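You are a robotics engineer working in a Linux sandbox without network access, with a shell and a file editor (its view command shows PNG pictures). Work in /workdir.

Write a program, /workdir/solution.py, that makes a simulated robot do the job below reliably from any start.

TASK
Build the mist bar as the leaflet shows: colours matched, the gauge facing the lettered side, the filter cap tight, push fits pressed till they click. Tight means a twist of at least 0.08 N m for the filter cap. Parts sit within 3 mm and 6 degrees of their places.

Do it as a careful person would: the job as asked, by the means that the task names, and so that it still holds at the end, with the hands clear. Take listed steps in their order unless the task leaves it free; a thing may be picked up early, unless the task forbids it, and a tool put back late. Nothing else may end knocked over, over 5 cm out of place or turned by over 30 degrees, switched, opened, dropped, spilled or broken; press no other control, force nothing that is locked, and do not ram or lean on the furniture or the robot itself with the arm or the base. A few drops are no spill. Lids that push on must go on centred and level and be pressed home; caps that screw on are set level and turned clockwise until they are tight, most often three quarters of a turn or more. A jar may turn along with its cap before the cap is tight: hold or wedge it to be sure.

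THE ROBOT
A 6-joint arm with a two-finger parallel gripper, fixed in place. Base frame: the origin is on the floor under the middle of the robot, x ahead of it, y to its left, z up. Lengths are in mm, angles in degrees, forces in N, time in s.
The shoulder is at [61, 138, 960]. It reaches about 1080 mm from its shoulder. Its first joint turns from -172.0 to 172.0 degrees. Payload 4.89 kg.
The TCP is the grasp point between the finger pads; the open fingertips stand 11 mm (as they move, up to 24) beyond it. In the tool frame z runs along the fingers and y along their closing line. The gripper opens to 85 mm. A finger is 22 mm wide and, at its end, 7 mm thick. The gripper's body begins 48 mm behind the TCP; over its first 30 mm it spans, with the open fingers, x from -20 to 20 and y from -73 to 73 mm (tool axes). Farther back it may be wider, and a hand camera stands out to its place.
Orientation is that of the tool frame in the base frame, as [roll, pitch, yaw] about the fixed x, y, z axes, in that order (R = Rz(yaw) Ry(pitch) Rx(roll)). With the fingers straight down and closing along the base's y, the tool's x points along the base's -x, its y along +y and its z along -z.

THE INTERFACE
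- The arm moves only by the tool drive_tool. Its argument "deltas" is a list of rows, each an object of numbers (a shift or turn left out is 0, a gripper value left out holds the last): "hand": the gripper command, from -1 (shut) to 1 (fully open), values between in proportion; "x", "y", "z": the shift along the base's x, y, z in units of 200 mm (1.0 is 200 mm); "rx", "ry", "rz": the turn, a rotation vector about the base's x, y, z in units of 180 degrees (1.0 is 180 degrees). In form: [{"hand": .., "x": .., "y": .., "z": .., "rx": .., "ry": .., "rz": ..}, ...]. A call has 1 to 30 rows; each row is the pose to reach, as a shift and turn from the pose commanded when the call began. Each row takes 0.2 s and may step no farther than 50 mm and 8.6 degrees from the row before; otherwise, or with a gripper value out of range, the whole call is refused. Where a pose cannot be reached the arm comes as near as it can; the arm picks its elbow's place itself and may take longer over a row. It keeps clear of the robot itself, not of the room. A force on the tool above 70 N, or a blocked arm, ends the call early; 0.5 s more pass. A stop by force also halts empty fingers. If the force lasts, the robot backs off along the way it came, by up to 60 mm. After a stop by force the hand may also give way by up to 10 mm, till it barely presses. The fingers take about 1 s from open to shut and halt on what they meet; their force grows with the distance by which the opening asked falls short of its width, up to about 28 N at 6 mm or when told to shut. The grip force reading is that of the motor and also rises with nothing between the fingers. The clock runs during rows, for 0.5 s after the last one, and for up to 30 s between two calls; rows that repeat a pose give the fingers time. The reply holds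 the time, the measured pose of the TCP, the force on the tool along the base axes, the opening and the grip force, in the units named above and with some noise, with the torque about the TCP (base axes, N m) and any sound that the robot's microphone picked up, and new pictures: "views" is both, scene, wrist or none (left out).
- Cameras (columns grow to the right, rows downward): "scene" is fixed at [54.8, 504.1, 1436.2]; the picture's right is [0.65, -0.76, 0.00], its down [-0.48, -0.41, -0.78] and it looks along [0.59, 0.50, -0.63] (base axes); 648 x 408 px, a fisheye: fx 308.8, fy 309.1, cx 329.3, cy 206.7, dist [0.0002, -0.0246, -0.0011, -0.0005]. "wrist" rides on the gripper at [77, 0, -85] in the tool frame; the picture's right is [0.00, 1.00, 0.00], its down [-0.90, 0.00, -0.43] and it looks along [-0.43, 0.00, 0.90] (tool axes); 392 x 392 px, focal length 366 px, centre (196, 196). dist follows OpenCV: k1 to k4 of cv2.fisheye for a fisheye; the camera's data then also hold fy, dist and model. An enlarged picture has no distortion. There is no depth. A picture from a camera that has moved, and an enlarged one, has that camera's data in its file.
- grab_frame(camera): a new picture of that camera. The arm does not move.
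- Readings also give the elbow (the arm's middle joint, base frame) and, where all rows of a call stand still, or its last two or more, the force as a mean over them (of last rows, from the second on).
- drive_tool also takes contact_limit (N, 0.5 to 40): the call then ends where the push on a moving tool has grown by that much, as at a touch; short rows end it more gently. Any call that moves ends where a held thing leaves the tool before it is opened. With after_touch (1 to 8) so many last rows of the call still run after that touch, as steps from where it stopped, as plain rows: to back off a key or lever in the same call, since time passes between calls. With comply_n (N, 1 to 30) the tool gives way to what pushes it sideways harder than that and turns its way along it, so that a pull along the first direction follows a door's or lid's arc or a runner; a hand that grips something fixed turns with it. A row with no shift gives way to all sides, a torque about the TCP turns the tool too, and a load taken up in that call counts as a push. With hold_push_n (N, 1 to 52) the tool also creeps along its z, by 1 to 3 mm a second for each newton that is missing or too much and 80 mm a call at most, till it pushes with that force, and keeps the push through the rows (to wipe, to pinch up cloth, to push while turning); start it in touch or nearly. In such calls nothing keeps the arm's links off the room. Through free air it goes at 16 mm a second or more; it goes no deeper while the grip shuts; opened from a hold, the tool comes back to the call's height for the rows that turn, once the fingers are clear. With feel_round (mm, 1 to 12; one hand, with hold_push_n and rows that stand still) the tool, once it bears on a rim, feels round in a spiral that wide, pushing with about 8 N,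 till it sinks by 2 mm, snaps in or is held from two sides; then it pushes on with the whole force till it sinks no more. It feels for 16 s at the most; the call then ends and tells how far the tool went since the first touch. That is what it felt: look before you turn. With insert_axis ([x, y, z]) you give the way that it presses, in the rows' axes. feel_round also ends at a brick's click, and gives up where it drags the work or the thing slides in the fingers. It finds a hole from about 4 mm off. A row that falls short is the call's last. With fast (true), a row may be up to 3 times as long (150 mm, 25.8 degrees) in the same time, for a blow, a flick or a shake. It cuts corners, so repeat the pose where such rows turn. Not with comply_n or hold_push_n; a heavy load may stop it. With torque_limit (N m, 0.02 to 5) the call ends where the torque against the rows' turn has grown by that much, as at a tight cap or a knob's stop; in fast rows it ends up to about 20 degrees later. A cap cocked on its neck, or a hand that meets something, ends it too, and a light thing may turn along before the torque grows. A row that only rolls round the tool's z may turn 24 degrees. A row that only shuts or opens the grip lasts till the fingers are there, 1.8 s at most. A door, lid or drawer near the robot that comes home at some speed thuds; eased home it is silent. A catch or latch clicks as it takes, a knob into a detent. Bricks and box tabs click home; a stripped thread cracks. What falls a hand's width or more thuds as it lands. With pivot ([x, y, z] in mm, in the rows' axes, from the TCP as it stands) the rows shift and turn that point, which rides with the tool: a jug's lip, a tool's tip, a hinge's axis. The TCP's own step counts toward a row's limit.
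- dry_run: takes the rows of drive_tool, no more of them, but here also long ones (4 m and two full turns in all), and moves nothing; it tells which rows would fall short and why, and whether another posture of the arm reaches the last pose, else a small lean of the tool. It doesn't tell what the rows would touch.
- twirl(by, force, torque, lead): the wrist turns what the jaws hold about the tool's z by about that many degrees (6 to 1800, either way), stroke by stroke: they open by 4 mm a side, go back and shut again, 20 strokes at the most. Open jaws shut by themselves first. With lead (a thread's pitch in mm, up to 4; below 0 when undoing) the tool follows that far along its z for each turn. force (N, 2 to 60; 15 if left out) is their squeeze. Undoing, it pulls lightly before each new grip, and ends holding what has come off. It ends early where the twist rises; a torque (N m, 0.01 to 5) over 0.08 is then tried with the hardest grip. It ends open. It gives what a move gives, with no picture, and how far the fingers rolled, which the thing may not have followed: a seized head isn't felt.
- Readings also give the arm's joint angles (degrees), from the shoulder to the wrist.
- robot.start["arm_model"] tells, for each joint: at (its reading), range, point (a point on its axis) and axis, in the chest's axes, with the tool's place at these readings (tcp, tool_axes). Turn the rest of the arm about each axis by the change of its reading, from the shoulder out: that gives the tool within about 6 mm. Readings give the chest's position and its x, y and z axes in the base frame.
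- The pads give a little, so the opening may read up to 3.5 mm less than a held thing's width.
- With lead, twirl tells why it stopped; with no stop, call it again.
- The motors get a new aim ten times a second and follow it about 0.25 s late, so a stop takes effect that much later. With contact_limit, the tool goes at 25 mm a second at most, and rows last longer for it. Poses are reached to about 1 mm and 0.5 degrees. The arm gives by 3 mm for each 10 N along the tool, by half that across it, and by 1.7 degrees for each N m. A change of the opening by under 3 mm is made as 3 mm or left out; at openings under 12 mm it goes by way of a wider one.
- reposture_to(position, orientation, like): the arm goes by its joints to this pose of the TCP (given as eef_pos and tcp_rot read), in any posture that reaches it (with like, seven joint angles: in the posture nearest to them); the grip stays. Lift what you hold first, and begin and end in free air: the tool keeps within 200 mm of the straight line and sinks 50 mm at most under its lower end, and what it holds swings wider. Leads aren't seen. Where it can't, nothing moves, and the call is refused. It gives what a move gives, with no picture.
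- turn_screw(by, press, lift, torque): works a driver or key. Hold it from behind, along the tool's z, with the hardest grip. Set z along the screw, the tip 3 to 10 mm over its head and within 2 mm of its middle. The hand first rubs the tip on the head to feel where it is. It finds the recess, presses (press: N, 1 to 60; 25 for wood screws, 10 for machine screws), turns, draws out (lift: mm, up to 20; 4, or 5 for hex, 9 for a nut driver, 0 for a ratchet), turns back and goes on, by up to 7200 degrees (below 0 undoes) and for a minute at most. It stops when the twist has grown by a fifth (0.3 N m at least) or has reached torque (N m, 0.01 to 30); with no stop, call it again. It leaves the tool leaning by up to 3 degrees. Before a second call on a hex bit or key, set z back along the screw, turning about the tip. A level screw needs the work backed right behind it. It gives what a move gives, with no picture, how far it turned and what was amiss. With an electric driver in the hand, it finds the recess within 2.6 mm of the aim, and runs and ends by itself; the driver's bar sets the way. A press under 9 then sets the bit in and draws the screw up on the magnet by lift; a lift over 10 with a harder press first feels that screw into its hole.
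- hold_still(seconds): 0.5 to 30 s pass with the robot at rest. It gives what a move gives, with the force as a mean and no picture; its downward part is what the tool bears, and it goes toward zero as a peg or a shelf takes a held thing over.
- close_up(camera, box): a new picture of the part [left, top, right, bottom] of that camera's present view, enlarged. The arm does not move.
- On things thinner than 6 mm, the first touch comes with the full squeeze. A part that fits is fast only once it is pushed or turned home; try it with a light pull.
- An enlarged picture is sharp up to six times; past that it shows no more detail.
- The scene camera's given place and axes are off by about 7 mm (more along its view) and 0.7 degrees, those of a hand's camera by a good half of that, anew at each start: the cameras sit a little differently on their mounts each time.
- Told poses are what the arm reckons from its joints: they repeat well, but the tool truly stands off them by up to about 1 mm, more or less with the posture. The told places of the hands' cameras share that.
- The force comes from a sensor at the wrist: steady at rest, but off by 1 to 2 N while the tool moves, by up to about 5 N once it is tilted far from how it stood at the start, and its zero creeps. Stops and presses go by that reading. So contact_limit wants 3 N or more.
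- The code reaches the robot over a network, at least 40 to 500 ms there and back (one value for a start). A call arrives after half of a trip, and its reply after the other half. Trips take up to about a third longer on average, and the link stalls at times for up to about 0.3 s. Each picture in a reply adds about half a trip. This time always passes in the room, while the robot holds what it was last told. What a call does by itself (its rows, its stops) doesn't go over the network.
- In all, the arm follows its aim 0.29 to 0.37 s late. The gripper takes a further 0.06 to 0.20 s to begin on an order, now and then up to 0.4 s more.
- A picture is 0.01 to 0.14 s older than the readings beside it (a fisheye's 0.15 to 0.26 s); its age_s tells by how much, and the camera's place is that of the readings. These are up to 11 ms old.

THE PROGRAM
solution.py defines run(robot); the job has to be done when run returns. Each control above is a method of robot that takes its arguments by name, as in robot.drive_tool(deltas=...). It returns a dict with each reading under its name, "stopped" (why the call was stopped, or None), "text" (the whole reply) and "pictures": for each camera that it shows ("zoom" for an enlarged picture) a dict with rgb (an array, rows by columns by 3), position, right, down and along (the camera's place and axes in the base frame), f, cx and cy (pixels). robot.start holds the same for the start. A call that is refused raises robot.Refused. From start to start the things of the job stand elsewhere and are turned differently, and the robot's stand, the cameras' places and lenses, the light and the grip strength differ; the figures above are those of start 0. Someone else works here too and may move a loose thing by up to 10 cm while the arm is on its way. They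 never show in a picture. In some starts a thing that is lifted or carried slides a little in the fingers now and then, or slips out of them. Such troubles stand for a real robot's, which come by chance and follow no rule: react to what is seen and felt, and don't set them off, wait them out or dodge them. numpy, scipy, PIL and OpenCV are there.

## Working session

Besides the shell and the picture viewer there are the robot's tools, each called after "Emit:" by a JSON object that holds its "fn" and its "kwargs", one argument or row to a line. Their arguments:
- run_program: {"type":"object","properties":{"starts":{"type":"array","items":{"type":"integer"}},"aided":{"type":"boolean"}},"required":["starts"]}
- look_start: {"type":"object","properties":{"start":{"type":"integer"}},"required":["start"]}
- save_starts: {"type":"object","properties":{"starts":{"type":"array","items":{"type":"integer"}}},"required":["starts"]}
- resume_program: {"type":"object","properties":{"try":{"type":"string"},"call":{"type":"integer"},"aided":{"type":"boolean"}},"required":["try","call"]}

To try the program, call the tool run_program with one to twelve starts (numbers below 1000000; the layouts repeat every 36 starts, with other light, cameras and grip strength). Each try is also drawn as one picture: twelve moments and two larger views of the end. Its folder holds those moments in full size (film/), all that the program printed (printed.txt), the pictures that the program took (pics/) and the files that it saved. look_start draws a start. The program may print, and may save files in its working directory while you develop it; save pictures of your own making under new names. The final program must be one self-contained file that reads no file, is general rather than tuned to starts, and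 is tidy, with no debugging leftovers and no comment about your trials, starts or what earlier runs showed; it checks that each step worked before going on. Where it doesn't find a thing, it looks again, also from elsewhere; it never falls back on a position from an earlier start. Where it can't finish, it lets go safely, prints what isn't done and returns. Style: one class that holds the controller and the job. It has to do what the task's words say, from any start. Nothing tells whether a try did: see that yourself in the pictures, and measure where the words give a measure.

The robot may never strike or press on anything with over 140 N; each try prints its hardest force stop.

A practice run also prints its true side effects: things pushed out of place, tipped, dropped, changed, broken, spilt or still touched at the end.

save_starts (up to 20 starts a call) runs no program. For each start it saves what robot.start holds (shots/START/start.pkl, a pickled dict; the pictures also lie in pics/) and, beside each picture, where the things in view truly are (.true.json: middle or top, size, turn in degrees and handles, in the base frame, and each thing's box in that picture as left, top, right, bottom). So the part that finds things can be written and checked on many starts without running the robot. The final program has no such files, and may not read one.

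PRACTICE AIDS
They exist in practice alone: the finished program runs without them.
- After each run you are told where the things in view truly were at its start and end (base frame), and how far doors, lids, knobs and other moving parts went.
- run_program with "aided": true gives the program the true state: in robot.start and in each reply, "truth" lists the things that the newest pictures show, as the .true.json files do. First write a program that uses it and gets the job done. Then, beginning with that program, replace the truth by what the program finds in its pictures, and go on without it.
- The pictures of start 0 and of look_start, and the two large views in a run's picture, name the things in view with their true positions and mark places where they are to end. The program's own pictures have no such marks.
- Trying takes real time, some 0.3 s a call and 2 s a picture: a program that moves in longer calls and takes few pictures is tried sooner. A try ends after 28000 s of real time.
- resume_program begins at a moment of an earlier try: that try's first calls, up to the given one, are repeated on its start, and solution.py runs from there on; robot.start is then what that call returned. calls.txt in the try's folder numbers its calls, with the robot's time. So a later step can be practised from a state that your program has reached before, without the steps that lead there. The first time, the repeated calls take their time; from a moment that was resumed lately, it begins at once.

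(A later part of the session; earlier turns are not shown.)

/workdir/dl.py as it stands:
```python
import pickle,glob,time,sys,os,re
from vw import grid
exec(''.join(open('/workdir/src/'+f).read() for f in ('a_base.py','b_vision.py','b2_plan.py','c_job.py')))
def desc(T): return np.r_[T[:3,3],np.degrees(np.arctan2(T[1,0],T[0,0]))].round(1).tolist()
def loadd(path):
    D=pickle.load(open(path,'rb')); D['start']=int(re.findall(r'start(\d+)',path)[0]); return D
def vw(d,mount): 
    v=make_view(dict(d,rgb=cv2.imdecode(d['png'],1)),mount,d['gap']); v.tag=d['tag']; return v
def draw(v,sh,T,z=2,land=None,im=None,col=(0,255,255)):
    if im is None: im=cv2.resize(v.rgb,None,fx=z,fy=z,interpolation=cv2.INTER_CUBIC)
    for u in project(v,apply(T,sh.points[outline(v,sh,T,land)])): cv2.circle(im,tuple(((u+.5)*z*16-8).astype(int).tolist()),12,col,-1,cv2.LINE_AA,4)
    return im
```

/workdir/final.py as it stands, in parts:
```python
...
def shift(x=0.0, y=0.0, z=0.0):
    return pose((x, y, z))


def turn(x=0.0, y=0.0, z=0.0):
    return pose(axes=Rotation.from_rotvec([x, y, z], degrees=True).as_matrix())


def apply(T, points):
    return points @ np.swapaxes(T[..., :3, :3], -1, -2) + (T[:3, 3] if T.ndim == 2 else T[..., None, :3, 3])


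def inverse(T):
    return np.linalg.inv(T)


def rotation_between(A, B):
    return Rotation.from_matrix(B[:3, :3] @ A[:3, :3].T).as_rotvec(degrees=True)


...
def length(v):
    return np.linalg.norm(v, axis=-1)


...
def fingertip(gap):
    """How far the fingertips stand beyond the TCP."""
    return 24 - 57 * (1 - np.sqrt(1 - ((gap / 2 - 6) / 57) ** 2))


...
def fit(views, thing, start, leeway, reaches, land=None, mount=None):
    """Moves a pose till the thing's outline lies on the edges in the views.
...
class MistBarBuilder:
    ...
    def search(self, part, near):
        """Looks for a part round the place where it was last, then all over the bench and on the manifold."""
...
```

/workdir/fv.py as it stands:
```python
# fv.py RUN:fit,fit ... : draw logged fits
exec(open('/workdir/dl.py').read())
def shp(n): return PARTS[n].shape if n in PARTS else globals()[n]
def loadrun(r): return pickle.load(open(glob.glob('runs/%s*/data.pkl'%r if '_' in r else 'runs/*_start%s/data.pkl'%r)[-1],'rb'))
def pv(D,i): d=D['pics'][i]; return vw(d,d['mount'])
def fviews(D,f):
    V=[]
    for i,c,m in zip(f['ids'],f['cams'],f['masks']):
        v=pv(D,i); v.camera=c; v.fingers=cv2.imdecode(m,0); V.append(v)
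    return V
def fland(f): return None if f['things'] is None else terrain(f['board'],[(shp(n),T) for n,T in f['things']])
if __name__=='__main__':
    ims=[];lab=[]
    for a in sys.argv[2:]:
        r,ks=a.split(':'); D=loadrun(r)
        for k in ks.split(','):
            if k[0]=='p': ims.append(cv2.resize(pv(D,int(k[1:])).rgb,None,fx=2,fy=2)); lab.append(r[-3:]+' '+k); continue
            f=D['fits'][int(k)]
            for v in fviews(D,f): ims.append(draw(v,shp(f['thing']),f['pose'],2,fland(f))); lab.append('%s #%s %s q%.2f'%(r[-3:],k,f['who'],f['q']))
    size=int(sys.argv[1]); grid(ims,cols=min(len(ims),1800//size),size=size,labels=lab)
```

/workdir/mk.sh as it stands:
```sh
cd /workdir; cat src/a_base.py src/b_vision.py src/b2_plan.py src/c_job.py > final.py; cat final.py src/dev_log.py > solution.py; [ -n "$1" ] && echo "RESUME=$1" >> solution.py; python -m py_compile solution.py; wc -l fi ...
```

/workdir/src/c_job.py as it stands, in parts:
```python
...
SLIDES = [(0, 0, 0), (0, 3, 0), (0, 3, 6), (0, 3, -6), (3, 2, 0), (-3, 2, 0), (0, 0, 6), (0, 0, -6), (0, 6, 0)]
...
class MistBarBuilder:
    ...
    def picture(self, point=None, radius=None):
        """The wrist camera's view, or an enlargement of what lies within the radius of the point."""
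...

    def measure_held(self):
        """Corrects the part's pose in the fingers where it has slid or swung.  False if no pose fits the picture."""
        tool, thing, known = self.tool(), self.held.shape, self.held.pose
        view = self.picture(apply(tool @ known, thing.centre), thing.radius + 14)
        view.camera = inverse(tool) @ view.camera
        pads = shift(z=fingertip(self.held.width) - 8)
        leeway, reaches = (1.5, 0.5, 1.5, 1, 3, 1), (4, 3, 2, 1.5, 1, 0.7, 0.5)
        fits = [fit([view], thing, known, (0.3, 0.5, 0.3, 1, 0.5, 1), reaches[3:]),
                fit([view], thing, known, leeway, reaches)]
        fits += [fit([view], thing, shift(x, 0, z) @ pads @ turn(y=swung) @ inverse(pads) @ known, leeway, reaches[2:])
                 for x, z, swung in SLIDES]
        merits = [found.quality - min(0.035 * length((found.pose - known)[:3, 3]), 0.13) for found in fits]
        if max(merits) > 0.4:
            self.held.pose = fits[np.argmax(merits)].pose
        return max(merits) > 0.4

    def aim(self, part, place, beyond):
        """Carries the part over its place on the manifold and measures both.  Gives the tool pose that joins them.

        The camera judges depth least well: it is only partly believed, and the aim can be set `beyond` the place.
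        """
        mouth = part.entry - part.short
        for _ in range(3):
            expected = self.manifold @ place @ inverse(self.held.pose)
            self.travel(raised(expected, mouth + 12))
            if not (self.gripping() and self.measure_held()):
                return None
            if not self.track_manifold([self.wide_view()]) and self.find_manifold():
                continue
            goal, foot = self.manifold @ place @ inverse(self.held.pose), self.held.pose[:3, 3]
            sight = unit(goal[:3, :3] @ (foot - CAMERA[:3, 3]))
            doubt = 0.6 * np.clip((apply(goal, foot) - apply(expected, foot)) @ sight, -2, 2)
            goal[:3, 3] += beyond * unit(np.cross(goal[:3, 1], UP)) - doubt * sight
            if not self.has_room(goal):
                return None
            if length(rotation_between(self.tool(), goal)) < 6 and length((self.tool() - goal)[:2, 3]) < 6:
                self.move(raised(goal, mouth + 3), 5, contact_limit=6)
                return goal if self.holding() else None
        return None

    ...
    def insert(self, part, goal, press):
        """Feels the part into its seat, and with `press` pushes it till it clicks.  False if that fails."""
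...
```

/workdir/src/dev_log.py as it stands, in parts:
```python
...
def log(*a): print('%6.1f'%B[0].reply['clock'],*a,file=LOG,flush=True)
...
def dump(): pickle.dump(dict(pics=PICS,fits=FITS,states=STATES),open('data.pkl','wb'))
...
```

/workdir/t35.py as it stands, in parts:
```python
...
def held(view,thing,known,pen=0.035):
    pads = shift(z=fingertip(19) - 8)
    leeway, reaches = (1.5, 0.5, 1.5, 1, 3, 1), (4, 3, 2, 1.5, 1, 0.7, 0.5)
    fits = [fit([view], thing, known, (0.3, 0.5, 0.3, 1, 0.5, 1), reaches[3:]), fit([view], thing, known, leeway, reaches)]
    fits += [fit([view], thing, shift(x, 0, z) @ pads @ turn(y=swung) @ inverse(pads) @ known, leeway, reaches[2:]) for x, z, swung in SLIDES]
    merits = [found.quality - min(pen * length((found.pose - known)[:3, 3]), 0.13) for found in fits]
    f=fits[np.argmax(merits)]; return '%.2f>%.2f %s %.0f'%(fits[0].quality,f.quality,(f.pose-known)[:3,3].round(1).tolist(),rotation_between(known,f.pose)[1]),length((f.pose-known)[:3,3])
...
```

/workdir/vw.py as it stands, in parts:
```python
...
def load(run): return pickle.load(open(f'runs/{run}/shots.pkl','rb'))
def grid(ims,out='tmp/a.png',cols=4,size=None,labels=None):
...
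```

View /workdir/tmp/a.png

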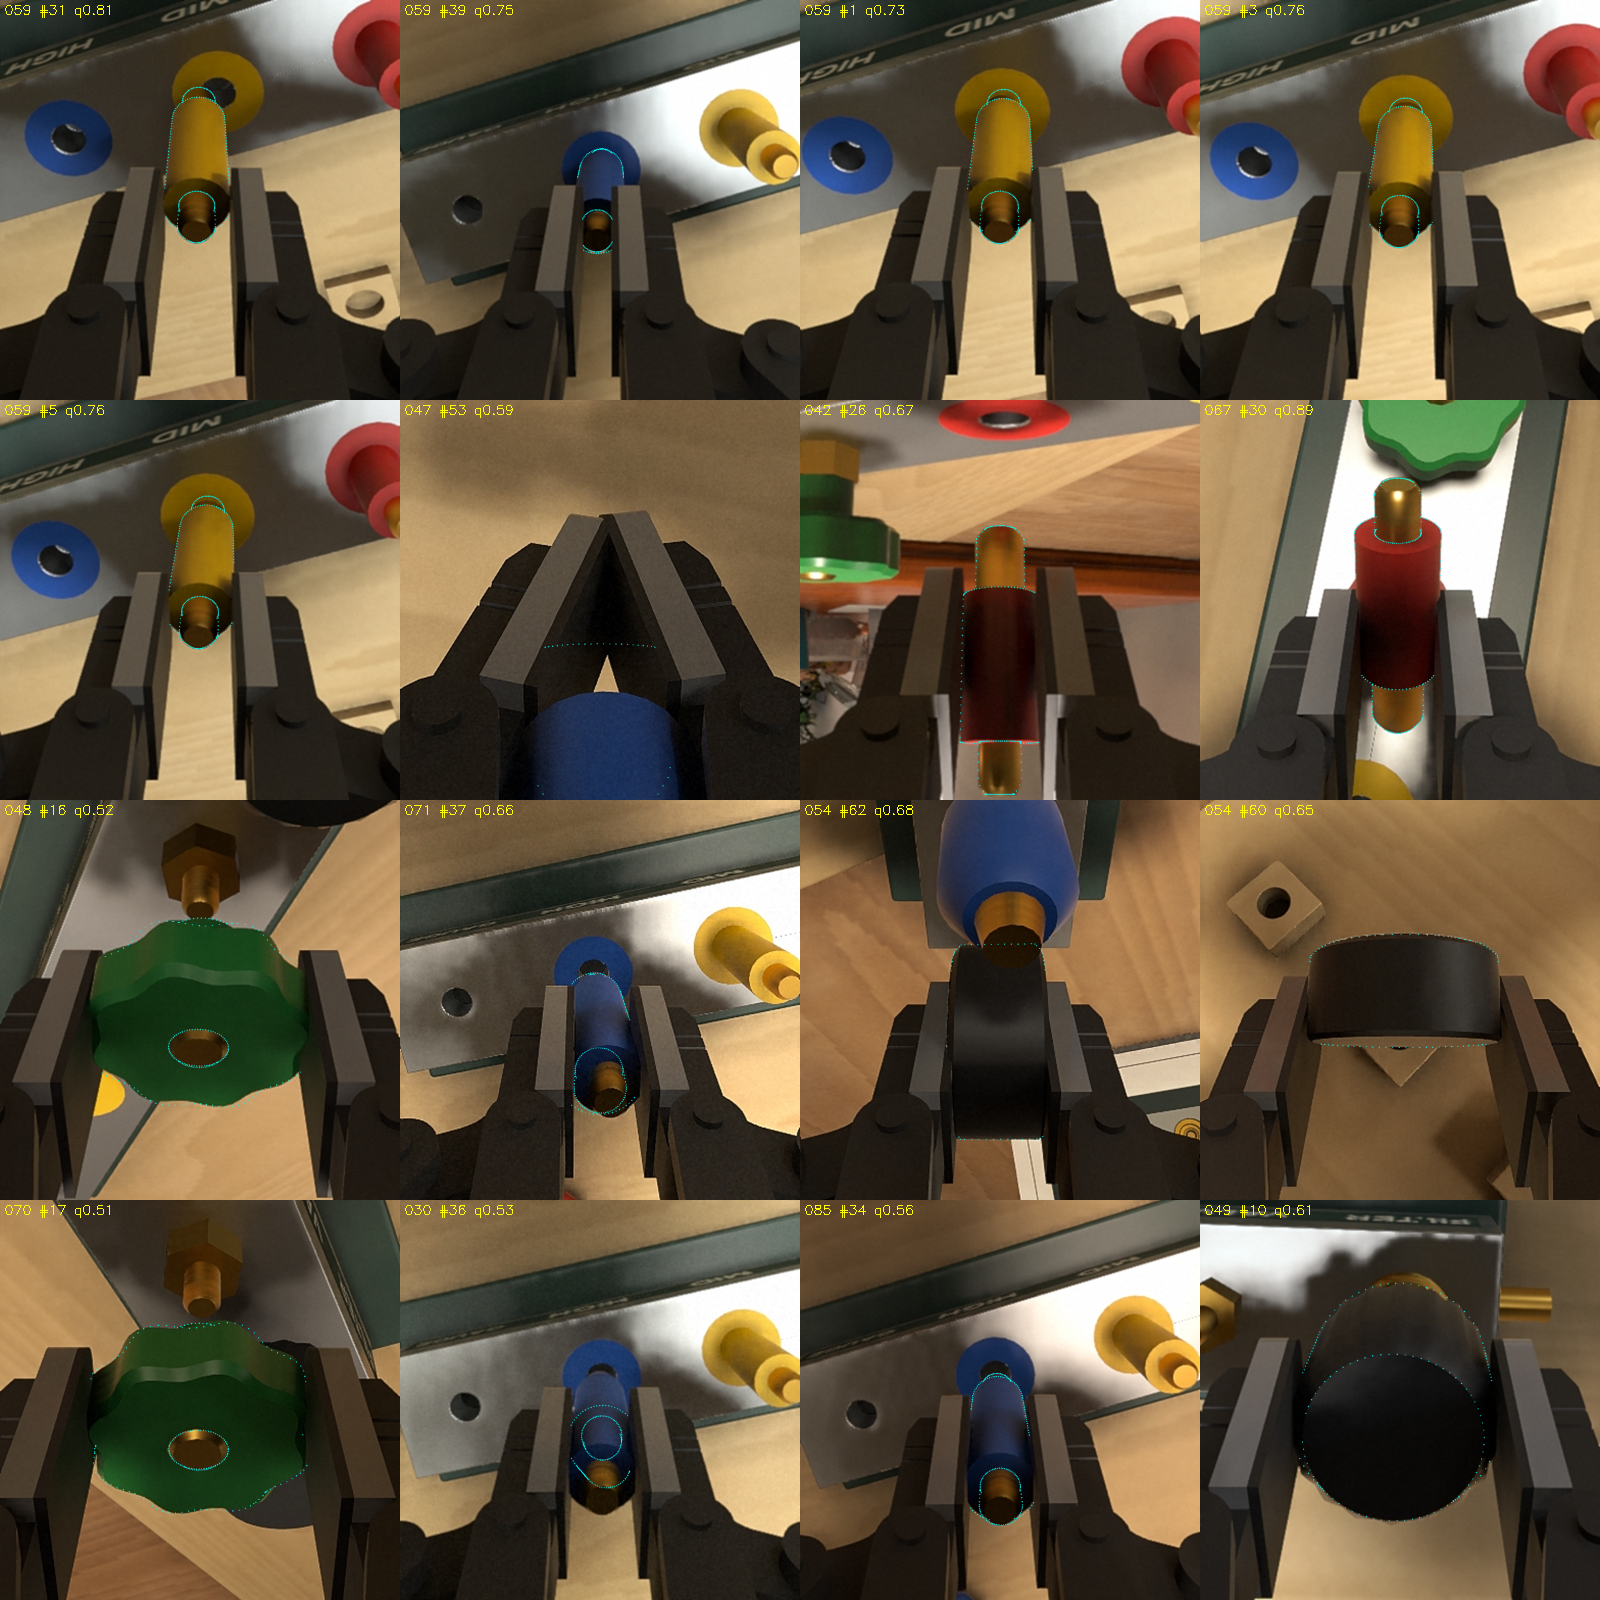

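```bash
cd /workdir && python - <<'EOF'
p='src/c_job.py'; s=open(p).read()
old=s[s.index("    def measure_held(self):"):s.index("    def aim(self, part, place, beyond):")]
new='''    def measure_held(self):
        """Corrects the part's pose in the fingers where it has slid or swung.  False if it must be gripped anew."""
        tool, thing, known = self.tool(), self.held.shape, self.held.pose
        view = self.picture(apply(tool @ known, thing.centre), thing.radius + 14)
        view.camera = inverse(tool) @ view.camera
        pads = shift(z=fingertip(self.held.width) - 8)

        def swung(by):
            return pads @ turn(y=by) @ inverse(pads) @ known

        leeway, reaches = (1.5, 0.5, 1.5, 1, 3, 1), (4, 3, 2, 1.5, 1, 0.7, 0.5)
        fits = [fit([view], thing, known, (0.3, 0.5, 0.3, 1, 0.5, 1), reaches[3:]),
                fit([view], thing, known, leeway, reaches)]
        fits += [fit([view], thing, shift(x, 0, z) @ swung(by), leeway, reaches[2:]) for x, z, by in SLIDES]
        best = max(found.quality for found in fits)
        if best < 0.55:
            far = max((fit([view], thing, swung(by) @ shift(z=slid), (2.5, 0.5, 2.5, 1, 6, 1), reaches)
                       for by in range(-45, 46, 15) for slid in range(-24, 25, 6)), key=lambda found: found.quality)
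            if far.quality > best + 0.25:
                self.held.pose = far.pose
                return False
        merits = [found.quality - min(0.035 * length((found.pose - known)[:3, 3]), 0.13) for found in fits]
        if max(merits) > 0.4:
            self.held.pose = fits[np.argmax(merits)].pose
        return max(merits) > 0.4

'''
open(p,'w').write(s.replace(old,new))
EOF
head -3 runs/033_start3059/log.txt | cut -c1-200; head -5 runs/033_start3059/calls.txt | cut -c1-200; python - <<'EOF'
import pickle
import sys
sys.path.insert(0,'/workdir')
for r in ('032_start3059','034_start3067'):
    D=pickle.load(open('/workdir/runs/%s/data.pkl'%r,'rb')); print(r,sorted(D['states']), [p['f'] for p in D['pics'][:1]])
EOF
grep -E "^ *[0-9.]+ \[" runs/034_start3067/log.txt | grep -vE "nudge|lower|has_room|ease_in" | sed -n 20,60p | cut -c1-190
```

```text
 651.6 [215] secure None
 651.6 [215] plan yellow riser tilt 0>0 w15 cost1.5/5.5 open 31,31 final
 663.1   fit#0 pick yellow riser q0.93 shown 166 d [-0.1, -0.1, 0.0] rot [0.0, 0.0, 0.9]
1 5.1 s drive_tool
2 5.2 s grab_frame
3 13.1 s drive_tool
4 13.2 s grab_frame
5 17.2 s drive_tool
032_start3059 [91, 105, 109, 123, 135, 171, 176, 189, 210, 215, 229, 259, 264, 275, 348, 381, 386, 417, 422, 442, 447, 471, 491, 517, 522] [366.2]
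034_start3067 [96, 116, 138, 143, 159, 171, 206, 211, 234, 278, 310, 315, 338, 343, 352, 368, 390, 418, 423, 448, 453, 476, 481, 504, 509, 523, 539, 564, 569] [366.2]
 449.8 [150] pick filter cap True
 454.4 [153] measure_held (np.True_, '#11', 'q0 0.63', 'best', [5], [np.float64(0.68)], 'tip', [-0.3, 0.9, 0.6], 'rot', [-0.3, 0.4, -0.0])
 459.6 [157] insert filter cap True
 459.6 [157] fit_in filter cap True
 462.7 [159] carry filter cap (True, 'left at', [-125.1, 0.4, 21.1])
 462.7 [159] carry filter cap (True, array([549.22814272, 705.80417955, 790.9804248 ]))
 563.6 [166] tighten True
 576.6 [171] look_at_seat filter cap lean 0.1
 576.6 [171] confirm filter cap True
 576.6 [171] add filter cap True
 576.6 [171] plan valve wheel tilt 15>14 w37 cost1.8/6.0 open 53,53 final
 584.5 [173] pick valve wheel False
 604.6 [180] search valve wheel True
 604.6 [180] plan valve wheel tilt 14>14 w37 cost1.9/6.5 open 53,53 final
 624.2 [186] pick valve wheel True
 630.0 [189] measure_held (np.True_, '#18', 'q0 0.89', 'best', [8], [np.float64(0.89)], 'tip', [0.6, 0.4, 0.1], 'rot', [0.0, 0.1, 0.0])
 649.0 [204] insert valve wheel True
 649.0 [204] fit_in valve wheel True
 651.9 [206] carry valve wheel (True, 'left at', [-75.0, -0.1, 19.3])
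 651.9 [206] carry valve wheel (True, array([585.67681507, 671.09229002, 789.39132131]))
 664.5 [211] look_at_seat valve wheel lean 0.3
 664.5 [211] confirm valve wheel True
 664.5 [211] add valve wheel True
 664.5 [211] plan red riser None
 695.3 [218] search red riser True
 695.3 [218] plan red riser tilt 0>0 w43 cost3.9/18.1 open 59,59 halt [815.8, 328.5, 739.6, -110.3, 90.0]
 720.6 [225] pick red riser True
 733.1 [229] measure_held (np.True_, '#24', 'q0 0.84', 'best', [6], [np.float64(0.86)], 'tip', [1.2, 0.8, 0.7], 'rot', [0.6, 0.8, -0.4])
 737.9 [232] lay_down True
 740.6 [234] carry red riser (True, 'left at', [306.3, -93.3, -30.7])
 740.6 [234] carry red riser (True, array([791.56663636, 337.34315053, 739.05895672]))
 740.6 [234] plan red riser tilt 44>45 w15 cost3.0/9.5 open 31,31 final
 755.0 [240] pick red riser True
 761.4 [243] measure_held (np.True_, '#26', 'q0 0.70', 'best', [4], [np.float64(0.87)], 'tip', [4.6, 0.3, 7.4], 'rot', [0.3, 10.4, 0.2])
 765.2 [247] measure_held (np.True_, '#28', 'q0 0.76', 'best', [0], [np.float64(0.76)], 'tip', [0.1, 0.0, 0.1], 'rot', [0.0, -0.2, 0.0])
 805.9 [267] insert red riser False
 810.3 [271] measure_held (np.False_, '#30', 'q0 0.28', 'best', [], np.float64(0.43), 'tip', [0.0, 0.0, 0.0], 'rot', [0.0, 0.0, 0.0])
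 810.3 [271] fit_in red riser False
 826.9 [276] set_aside [336.8, 762.2, 770.1, -179.9, 50.0, -119.9]
 829.9 [278] carry red riser (False, 'left at', [-322.0, -88.3, -21.8])
 829.9 [278] carry red riser (False, array([347.44866522, 781.26725402, 748.12256252]))
```

```bash
cd /workdir && awk '$1+0>=754 && $1+0<=832' runs/034_start3067/log.txt | cut -c1-420; python fv.py 450 034_start3067:25,26,27,28,29,30
```

```text
 755.0 [240] pick red riser True
 761.4   fit#26 measure_held red riser q0.70 shown 107 d [0.1, 0.6, 0.2] rot [-0.1, 0.2, -0.1]
 761.4 [243] measure_held (np.True_, '#26', 'q0 0.70', 'best', [4], [np.float64(0.87)], 'tip', [4.6, 0.3, 7.4], 'rot', [0.3, 10.4, 0.2])
 761.4   fit#27 track_manifold MANIFOLD_TOP q0.82 shown 279 d [0.0, -0.3, -0.0] rot [-0.0, -0.0, 0.1]
 761.4 [244] has_room True
 765.2   fit#28 measure_held red riser q0.76 shown 136 d [0.2, 0.0, 0.1] rot [0.0, -0.2, 0.0]
 765.2 [247] measure_held (np.True_, '#28', 'q0 0.76', 'best', [0], [np.float64(0.76)], 'tip', [0.1, 0.0, 0.1], 'rot', [0.0, -0.2, 0.0])
 765.2   fit#29 track_manifold MANIFOLD_TOP q0.85 shown 325 d [0.2, 0.2, -0.1] rot [-0.0, -0.0, 0.1]
 765.2 [248] has_room True
 768.5     call 251 drive_tool stopped in row 4: the force on the tool changed by as much as was asked; the commanded pose now lies on the row's line, as far along as the tool got F [1.2, 0.7, 1.0] gap 14.8
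 769.8 [251] lower (12.1, 'F', [-0.3, 0.0, 0.8], 'gap', 14.8)
 771.1 [252] nudge ('z', [637.2, 624.5, 817.3], 'F', [-0.9, -0.9, 4.3])
 772.4 [253] nudge ('z', [637.3, 624.4, 817.3], 'F', [-1.2, -1.4, 7.8])
 773.6 [254] nudge ('z', [637.4, 624.4, 817.2], 'F', [-2.2, -1.4, 12.0])
 773.6 [254] ease_in 11.9
 773.6     call 255 drive_tool force: [0.64, 0.05, 7.8]|moment: [-0.08, 0.26, 0.08]|finger_gap: 15.2|grasp_force: 30.6|joint angles: [29.7, 65.9, 0.0, 38.3, 89.8, 58.3, 63.3]|elbow: [394.1, 198.0, 1133.0]|joints allow a turn about the tool's z of: [110.0, -230.0]|the tool went since the first touch: [0.1, 4.9, -4.4]|chest position: [-0.1, -0.3, 959.8]|chest axes: [[1.0, 0.0, 0.0002], [0.0, 1.0, 0.0002], [-0.0002, -0.
 791.8 [256] nudge ('z', [637.6, 629.4, 812.7], 'F', [-4.7, -3.1, 10.5])
 793.1 [257] nudge ('z', [637.5, 629.2, 812.6], 'F', [-4.4, -2.0, 14.3])
 794.3 [258] nudge ('z', [636.4, 629.8, 812.1], 'F', [-5.0, -1.7, 17.2])
 794.3 [258] ease_in 6.8
 795.6 [259] nudge ('z', [635.8, 630.2, 811.6], 'F', [-6.0, -0.9, 19.2])
 796.9 [260] nudge ('z', [635.1, 630.6, 810.8], 'F', [-6.6, 0.9, 20.9])
 798.2 [261] nudge ('z', [633.6, 631.3, 809.2], 'F', [-8.3, 1.9, 22.9])
 799.5 [262] nudge ('z', [632.9, 632.0, 807.3], 'F', [-9.8, 2.4, 23.7])
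 800.8 [263] nudge ('z', [632.1, 632.2, 805.9], 'F', [-8.1, 5.0, 23.8])
 802.0 [264] nudge ('z', [630.5, 633.5, 802.1], 'F', [-9.6, 6.7, 20.3])
 803.3 [265] nudge ('z', [630.3, 633.6, 800.5], 'F', [-8.5, 5.6, 22.6])
 803.3 [265] ease_in 0.2
 804.6 [266] nudge ('z', [630.8, 632.5, 800.4], 'F', [-2.9, 2.7, 9.2])
 805.9 [267] nudge ('z', [631.1, 631.3, 800.6], 'F', [-0.7, 1.0, 2.7])
 805.9 [267] insert red riser False
 810.3   fit#30 measure_held red riser q0.28 shown 137 d [-0.0, 0.4, -0.1] rot [0.3, -0.1, 0.2]
 810.3 [271] measure_held (np.False_, '#30', 'q0 0.28', 'best', [], np.float64(0.43), 'tip', [0.0, 0.0, 0.0], 'rot', [0.0, 0.0, 0.0])
 810.3 [271] fit_in red riser False
 823.8     call 275 drive_tool stopped in row 8: the force on the tool changed by as much as was asked; the commanded pose now lies on the row's line, as far along as the tool got F [-1.1, 0.1, 3.8] gap 14.8
 825.9     call 276 drive_tool stopped in row 2: the force on the tool changed by as much as was asked; the commanded pose now lies on the row's line, as far along as the tool got F [-1.4, -0.2, 2.3] gap 14.8
 826.9 [276] lower (22.4, 'F', [-2.9, -0.9, 2.1], 'gap', 14.8)
 826.9 [276] set_aside [336.8, 762.2, 770.1, -179.9, 50.0, -119.9]
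 829.9 [278] carry red riser (False, 'left at', [-322.0, -88.3, -21.8])
 829.9 [278] carry red riser (False, array([347.44866522, 781.26725402, 748.12256252]))
```

View /workdir/tmp/a.png

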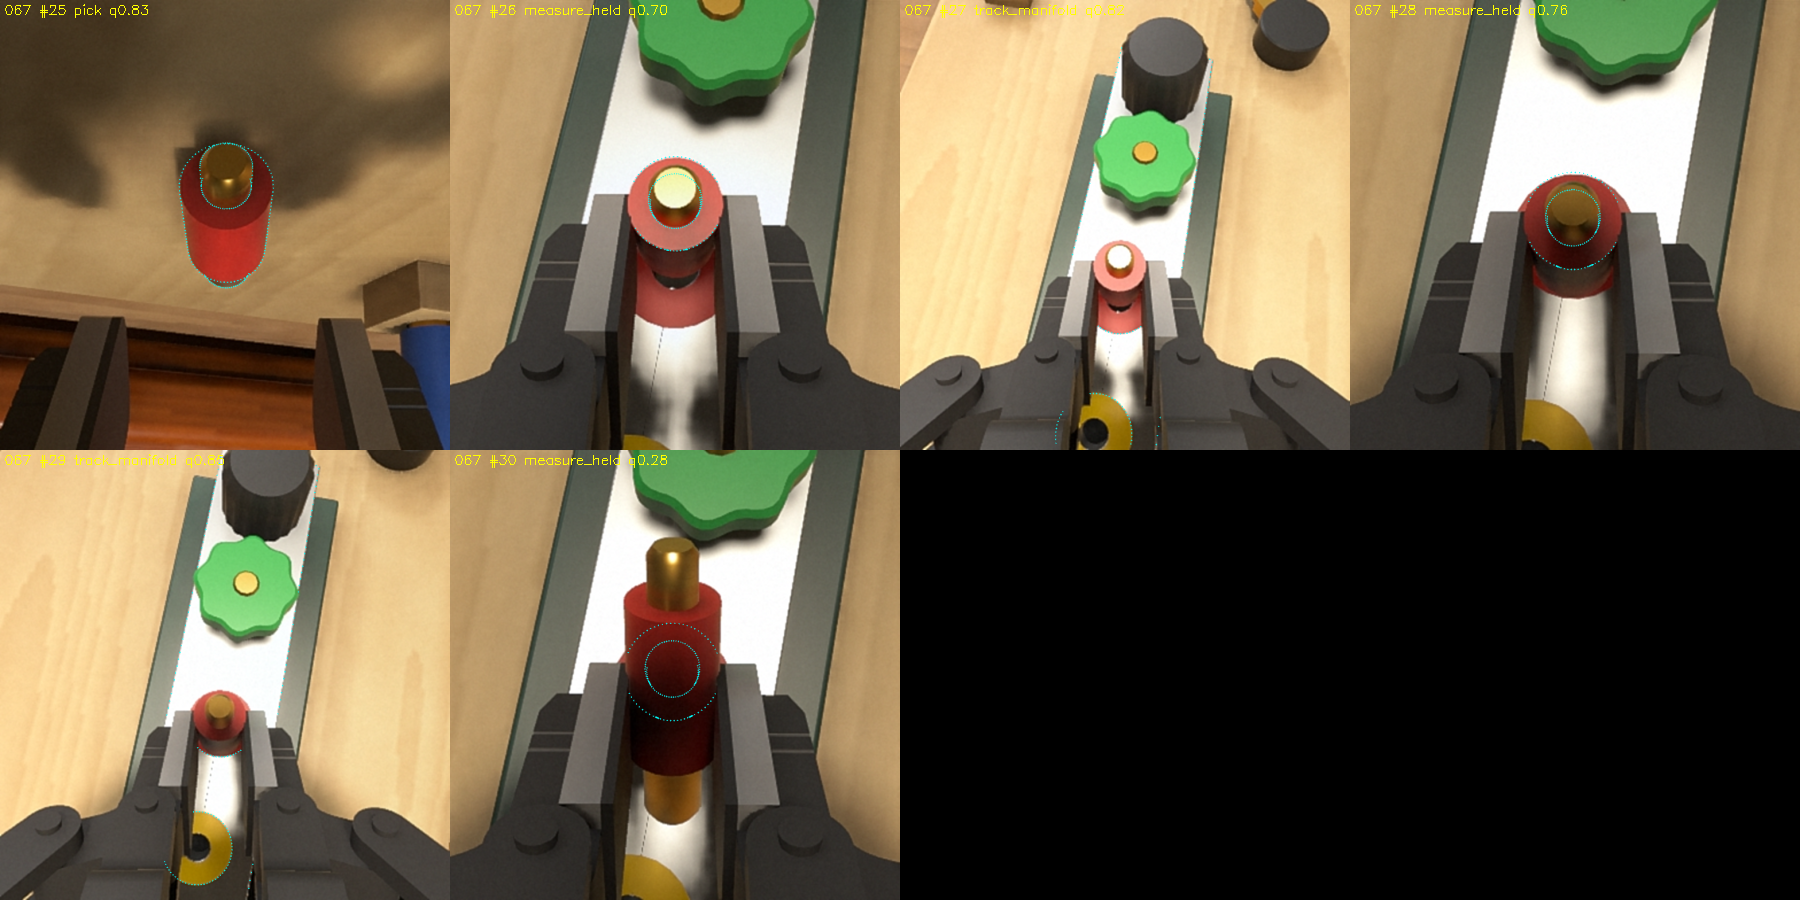

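```bash
cd /workdir && cat > t44.py <<'EOF'
import re,glob,sys
rows=[]
for f in sorted(glob.glob('runs/0[23]*_start*/log.txt')):
    b=f[5:8]
    if b not in ('021','025','028','030','032','034'): continue
    L=open(f).read().splitlines(); plan=''
    for i,l in enumerate(L):
        if '] plan ' in l: plan=l.split('] plan ')[1][:40]
        m=re.search(r"measure_held \(np.True_, '#(\d+)', 'q0 ([\d.]+)', 'best', \[(\d+)\], \[np.float64\(([\d.]+)\)\], 'tip', (\[.*?\]), 'rot', (\[.*?\])",l)
        if not m: continue
        tip=eval(m.group(5)); rot=eval(m.group(6)); d=sum(t*t for t in tip)**.5
        if d<2.6: continue
        out=[]
        for l2 in L[i+1:]:
            if 'since the first touch' in l2: out.append('feel')
            if '] insert' in l2 or '] lay_down' in l2 or '] fit_in' in l2: out.append(l2.split('] ')[1].split()[0]+':'+l2.split()[-1]); break
        print(f[5:-8],'#'+m.group(1),plan,'| q %s>%s'%(m.group(2),m.group(4)),'h',m.group(3),'tip',tip,'rot',rot[1],out)
EOF
python t44.py | cut -c1-200
```

```text
021_start253 #23 red riser tilt 0>0 w15 cost2.1/15.9 open | q 0.72>0.82 h 1 tip [-1.7, 1.9, 0.9] rot -0.8 ['lay_down:True']
021_start258 #58 blue nozzle tilt 30>60 w19 cost2.4/8.8 o | q 0.61>0.8 h 7 tip [-3.1, 0.5, 2.2] rot -3.2 ['feel', 'insert:True']
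025_start3032 #58 gauge tilt 45>45 w40 cost1.8/11.4 open 5 | q 0.76>0.92 h 2 tip [-2.1, -2.4, 1.1] rot -1.6 ['insert:True']
025_start3038 #62 gauge tilt 59>29 w40 cost2.2/13.4 open 5 | q 0.86>0.87 h 7 tip [-0.9, -2.9, -0.8] rot 0.2 ['insert:True']
025_start3054 #62 gauge tilt 15>14 w18 cost1.4/5.6 open 34 | q 0.40>0.5 h 8 tip [2.6, -0.5, -0.9] rot 3.0 ['feel', 'insert:True']
028_start3024 #4 filter cartridge tilt 45>44 w16 cost3.2/ | q 0.75>0.94 h 4 tip [3.6, 0.2, 4.6] rot 8.2 ['feel', 'insert:True']
028_start3031 #23 red riser tilt 1>1 w51 cost3.1/19.6 open | q 0.74>0.89 h 8 tip [-1.6, 2.0, 1.0] rot 6.5 ['lay_down:True']
028_start3036 #63 gauge tilt 0>0 w40 cost1.9/19.6 open 56, | q 0.49>0.85 h 1 tip [-0.6, -4.3, 1.8] rot -1.6 ['lay_down:True']
028_start3036 #68 gauge tilt 0>0 w18 cost1.4/5.7 open 34,3 | q 0.23>0.85 h 5 tip [-3.4, -0.2, 5.5] rot -5.7 ['feel', 'insert:False']
028_start3041 #4 filter cartridge tilt 45>44 w16 cost3.2/ | q 0.49>0.86 h 8 tip [5.6, 0.1, 3.4] rot 9.8 ['feel', 'insert:True']
030_start3042 #46 red nozzle tilt 30>60 w19 cost3.0/9.6 op | q 0.62>0.8 h 1 tip [-2.0, 0.8, 1.6] rot -1.1 ['insert:True']
030_start3043 #40 red nozzle tilt 33>60 w19 cost3.4/11.6 o | q 0.76>0.83 h 5 tip [-2.1, -0.9, 1.6] rot -1.7 ['feel', 'insert:True']
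030_start3048 #67 gauge tilt 0>0 w18 cost1.4/5.9 open 34,3 | q 0.16>0.76 h 9 tip [-3.2, -0.2, 3.0] rot -5.7 ['feel', 'insert:True']
030_start3050 #24 red riser tilt 37>52 w15 cost2.9/9.4 ope | q 0.64>0.78 h 4 tip [-2.1, -0.3, 2.3] rot -0.5 ['insert:True']
030_start3051 #44 red nozzle tilt 38>51 w19 cost2.5/8.7 op | q 0.52>0.88 h 3 tip [-0.5, -0.4, 3.9] rot 3.1 ['insert:True']
032_start3056 #40 red nozzle tilt 0>0 w26 cost3.3/16.9 ope | q 0.56>0.88 h 7 tip [-1.3, 0.6, 3.6] rot 0.2 ['lay_down:True']
032_start3056 #60 gauge tilt 30>60 w40 cost2.0/11.9 open 5 | q 0.61>0.78 h 2 tip [-0.2, -3.5, 1.5] rot 0.5 ['insert:True']
032_start3062 #61 blue nozzle tilt 29>59 w19 cost2.1/8.5 o | q 0.31>0.76 h 7 tip [-5.6, -0.5, 0.3] rot -4.6 ['insert:True']
032_start3063 #42 red nozzle tilt 23>8 w26 cost3.0/16.1 op | q 0.21>0.97 h 4 tip [1.3, -0.0, 3.0] rot 6.0 ['lay_down:True']
034_start3067 #26 red riser tilt 44>45 w15 cost3.0/9.5 ope | q 0.70>0.87 h 4 tip [4.6, 0.3, 7.4] rot 10.4 ['feel', 'insert:False']
034_start3071 #4 filter cartridge tilt 0>0 w16 cost1.4/5. | q 0.67>0.74 h 3 tip [-0.8, 1.4, 2.6] rot 2.9 ['insert:True']
034_start3071 #61 gauge tilt 45>45 w40 cost1.8/14.0 open 5 | q 0.31>0.93 h 8 tip [4.2, -0.2, 2.7] rot 5.7 ['feel', 'insert:True']
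034_start3072 #66 gauge tilt 0>0 w40 cost1.9/19.8 open 56, | q 0.75>0.86 h 3 tip [-0.7, -3.0, 1.9] rot -1.5 ['lay_down:True']
034_start3072 #71 gauge tilt 0>0 w18 cost1.5/5.8 open 34,3 | q 0.33>0.78 h 5 tip [-5.0, -0.1, 4.3] rot -6.3 ['feel', 'insert:True']
```

```bash
cd /workdir && cat > t45.py <<'EOF'
exec(open('/workdir/fv.py').read().split("if __name__")[0])
cases='028_start3024:4 028_start3041:4 034_start3067:26 034_start3071:61 028_start3036:68 030_start3048:67 034_start3072:71 021_start258:58 030_start3043:40 025_start3054:62'.split()
ims=[];lab=[]
for a in cases:
    r,k=a.split(':'); D=loadrun(r)
    f=D['fits'][int(k)]; v=fviews(D,f)[0]; thing=shp(f['thing']); known=f['start']
    gap=D['pics'][f['ids'][0]]['gap']; pads=shift(z=fingertip(gap)-8)
    leeway, reaches = (1.5, 0.5, 1.5, 1, 3, 1), (4, 3, 2, 1.5, 1, 0.7, 0.5)
    fits = [fit([v], thing, known, (0.3, 0.5, 0.3, 1, 0.5, 1), reaches[3:]), fit([v], thing, known, leeway, reaches)]
    fits += [fit([v], thing, shift(x, 0, z) @ pads@turn(y=by)@inverse(pads)@known, leeway, reaches[2:]) for x, z, by in SLIDES]
    print(a,f['thing'],' '.join('%.2f/%d/%.0f/%.0f'%(x.quality,x.shown,length((x.pose-known)[:3,3]),rotation_between(known,x.pose)[1]) for x in fits))
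    ims+= [draw(v,thing,fits[0].pose,2,None),draw(v,thing,f['pose'],2,None)]; lab+=['%s #%s nominal'%(r[-3:],k),'chosen']
grid(ims,cols=6,size=310,labels=lab)
EOF
python t45.py 2>&1 | cut -c1-260
```

```text
028_start3024:4 filter cartridge 0.75/85/0/0 0.74/72/3/-4 0.74/88/0/1 0.67/90/2/0 0.96/114/6/8 0.66/87/5/-5 0.30/113/5/1 0.66/87/5/-5 0.89/113/5/8 0.77/73/3/-4 0.82/114/5/7
028_start3041:4 filter cartridge 0.49/93/0/-0 0.55/95/1/-2 0.47/98/1/-0 0.46/102/2/-1 0.81/36/5/7 0.42/103/4/-6 0.52/105/4/6 0.46/100/4/-3 0.86/116/7/10 0.40/98/3/-5 0.48/104/5/5
034_start3067:26 red riser 0.70/107/1/0 0.63/111/3/-4 0.74/108/1/0 0.74/109/2/-0 0.87/134/9/10 0.62/112/3/-4 0.18/124/6/3 0.63/112/3/-4 0.70/108/1/1 0.64/113/3/-4 0.29/128/7/2
034_start3071:61 gauge 0.31/108/0/1 0.92/109/5/6 0.92/109/5/6 0.91/109/5/5 0.92/109/5/6 0.21/120/4/-5 0.41/114/6/5 0.38/108/1/2 0.93/109/5/6 0.45/105/2/1 0.84/117/8/7
028_start3036:68 gauge 0.23/86/0/0 0.37/70/1/-4 0.19/88/0/0 0.82/92/6/1 0.64/95/5/1 0.85/71/6/-6 0.81/92/6/1 0.26/94/3/1 0.33/100/5/4 0.32/72/0/-3 0.82/92/6/1
030_start3048:67 gauge 0.16/97/0/-0 0.67/84/4/-5 0.50/80/2/-5 0.67/99/4/0 0.68/102/4/0 0.72/79/4/-6 0.71/99/3/0 0.21/79/2/-2 0.51/99/2/1 0.76/70/4/-6 0.65/102/4/0
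034_start3072:71 gauge 0.33/101/1/0 0.73/80/6/-5 0.51/84/2/-4 0.69/100/5/1 0.69/103/5/1 0.78/75/7/-6 0.70/100/4/1 0.31/100/2/-1 0.52/105/3/1 0.54/79/3/-6 0.68/100/5/1
021_start258:58 red nozzle 0.68/134/1/0 0.75/143/3/-4 0.75/143/3/-4 0.75/143/4/-4 0.69/134/1/0 0.59/139/2/-1 0.09/148/5/-0 0.76/143/4/-4 0.74/143/3/-3 0.68/135/1/-0 0.13/155/5/-0
030_start3043:40 red nozzle 0.76/136/1/0 0.73/148/5/-4 0.73/148/5/-4 0.76/136/1/0 0.43/140/1/9 0.83/90/3/-2 0.27/148/4/-3 0.75/148/5/-4 0.74/136/1/1 0.68/135/2/-1 0.30/153/5/-2
025_start3054:62 gauge 0.40/121/1/0 0.47/125/2/2 0.47/125/2/2 0.46/124/2/2 0.48/124/3/3 0.19/122/5/-3 0.23/125/3/-2 0.41/121/1/1 0.50/126/3/3 0.42/115/3/-4 0.24/129/6/-2
```

View /workdir/tmp/a.png

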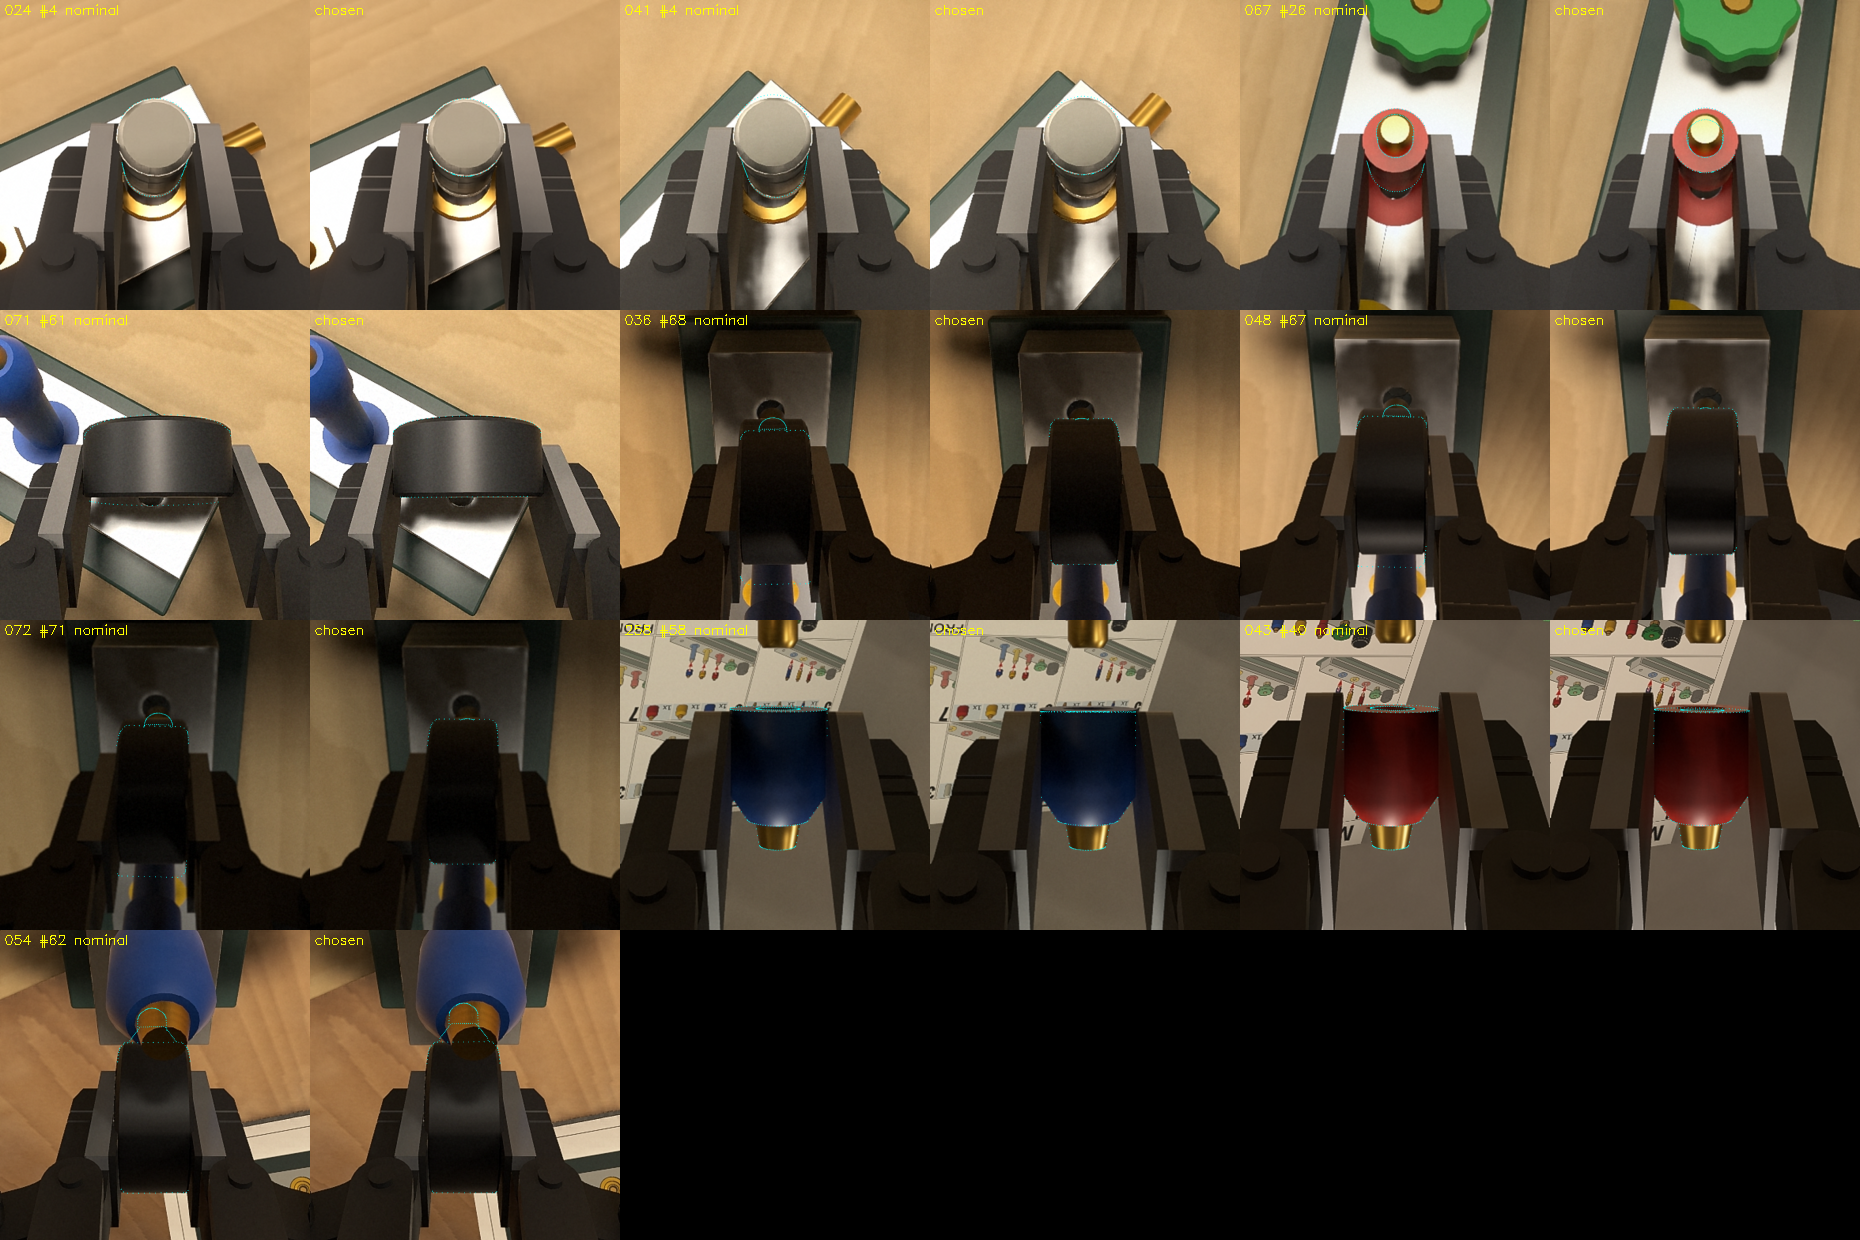

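```bash
cd /workdir && cat > t46.py <<'EOF'
exec(open('/workdir/fv.py').read().split("if __name__")[0])
import re
out=[]
for path in sorted(glob.glob('runs/0[23]*_start*/data.pkl')):
    if path[5:8] not in sys.argv[1].split(','): continue
    D=pickle.load(open(path,'rb')); L=open(path.replace('data.pkl','log.txt')).read().splitlines()
    for k,f in enumerate(D['fits']):
        if f['who']!='measure_held': continue
        v=fviews(D,f)[0]; thing=shp(f['thing']); known=f['start']
        gap=D['pics'][f['ids'][0]]['gap']; pads=shift(z=fingertip(gap)-8)
        leeway, reaches = (1.5, 0.5, 1.5, 1, 3, 1), (4, 3, 2, 1.5, 1, 0.7, 0.5)
        fits = [fit([v], thing, known, (0.3, 0.5, 0.3, 1, 0.5, 1), reaches[3:]), fit([v], thing, known, leeway, reaches)]
        fits += [fit([v], thing, shift(x, 0, z) @ pads@turn(y=by)@inverse(pads)@known, leeway, reaches[2:]) for x, z, by in SLIDES]
        i=next(i for i,l in enumerate(L) if 'fit#%d '%k in l); res=[]
        for l2 in L[i+2:]:
            if 'since the first touch' in l2: res.append('feel')
            if '] measure_held' in l2: res.append('again'); break
            if '] insert' in l2 or '] lay_down' in l2 or '] fit_in' in l2: res.append(l2.split('] ')[1].split()[0]+':'+l2.split()[-1]); break
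        out.append(dict(run=path[5:-9],k=k,thing=f['thing'],res=res,used=(f['pose']-known)[:3,3],fits=[(x.quality,x.shown,(x.pose-known)[:3,3],rotation_between(known,x.pose)) for x in fits]))
pickle.dump(out,open('tmp/held_%s.pkl'%sys.argv[1][:3],'wb'))
EOF
(OMP_NUM_THREADS=1 python t46.py 025,028,030 & OMP_NUM_THREADS=1 python t46.py 032,034,021 ; wait) 2>&1 | tail -5; ls -la tmp/held_*
```

```text
-rw-r--r-- 1 agent agent 674270 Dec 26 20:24 tmp/held_025.pkl
-rw-r--r-- 1 agent agent 652926 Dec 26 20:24 tmp/held_032.pkl
```

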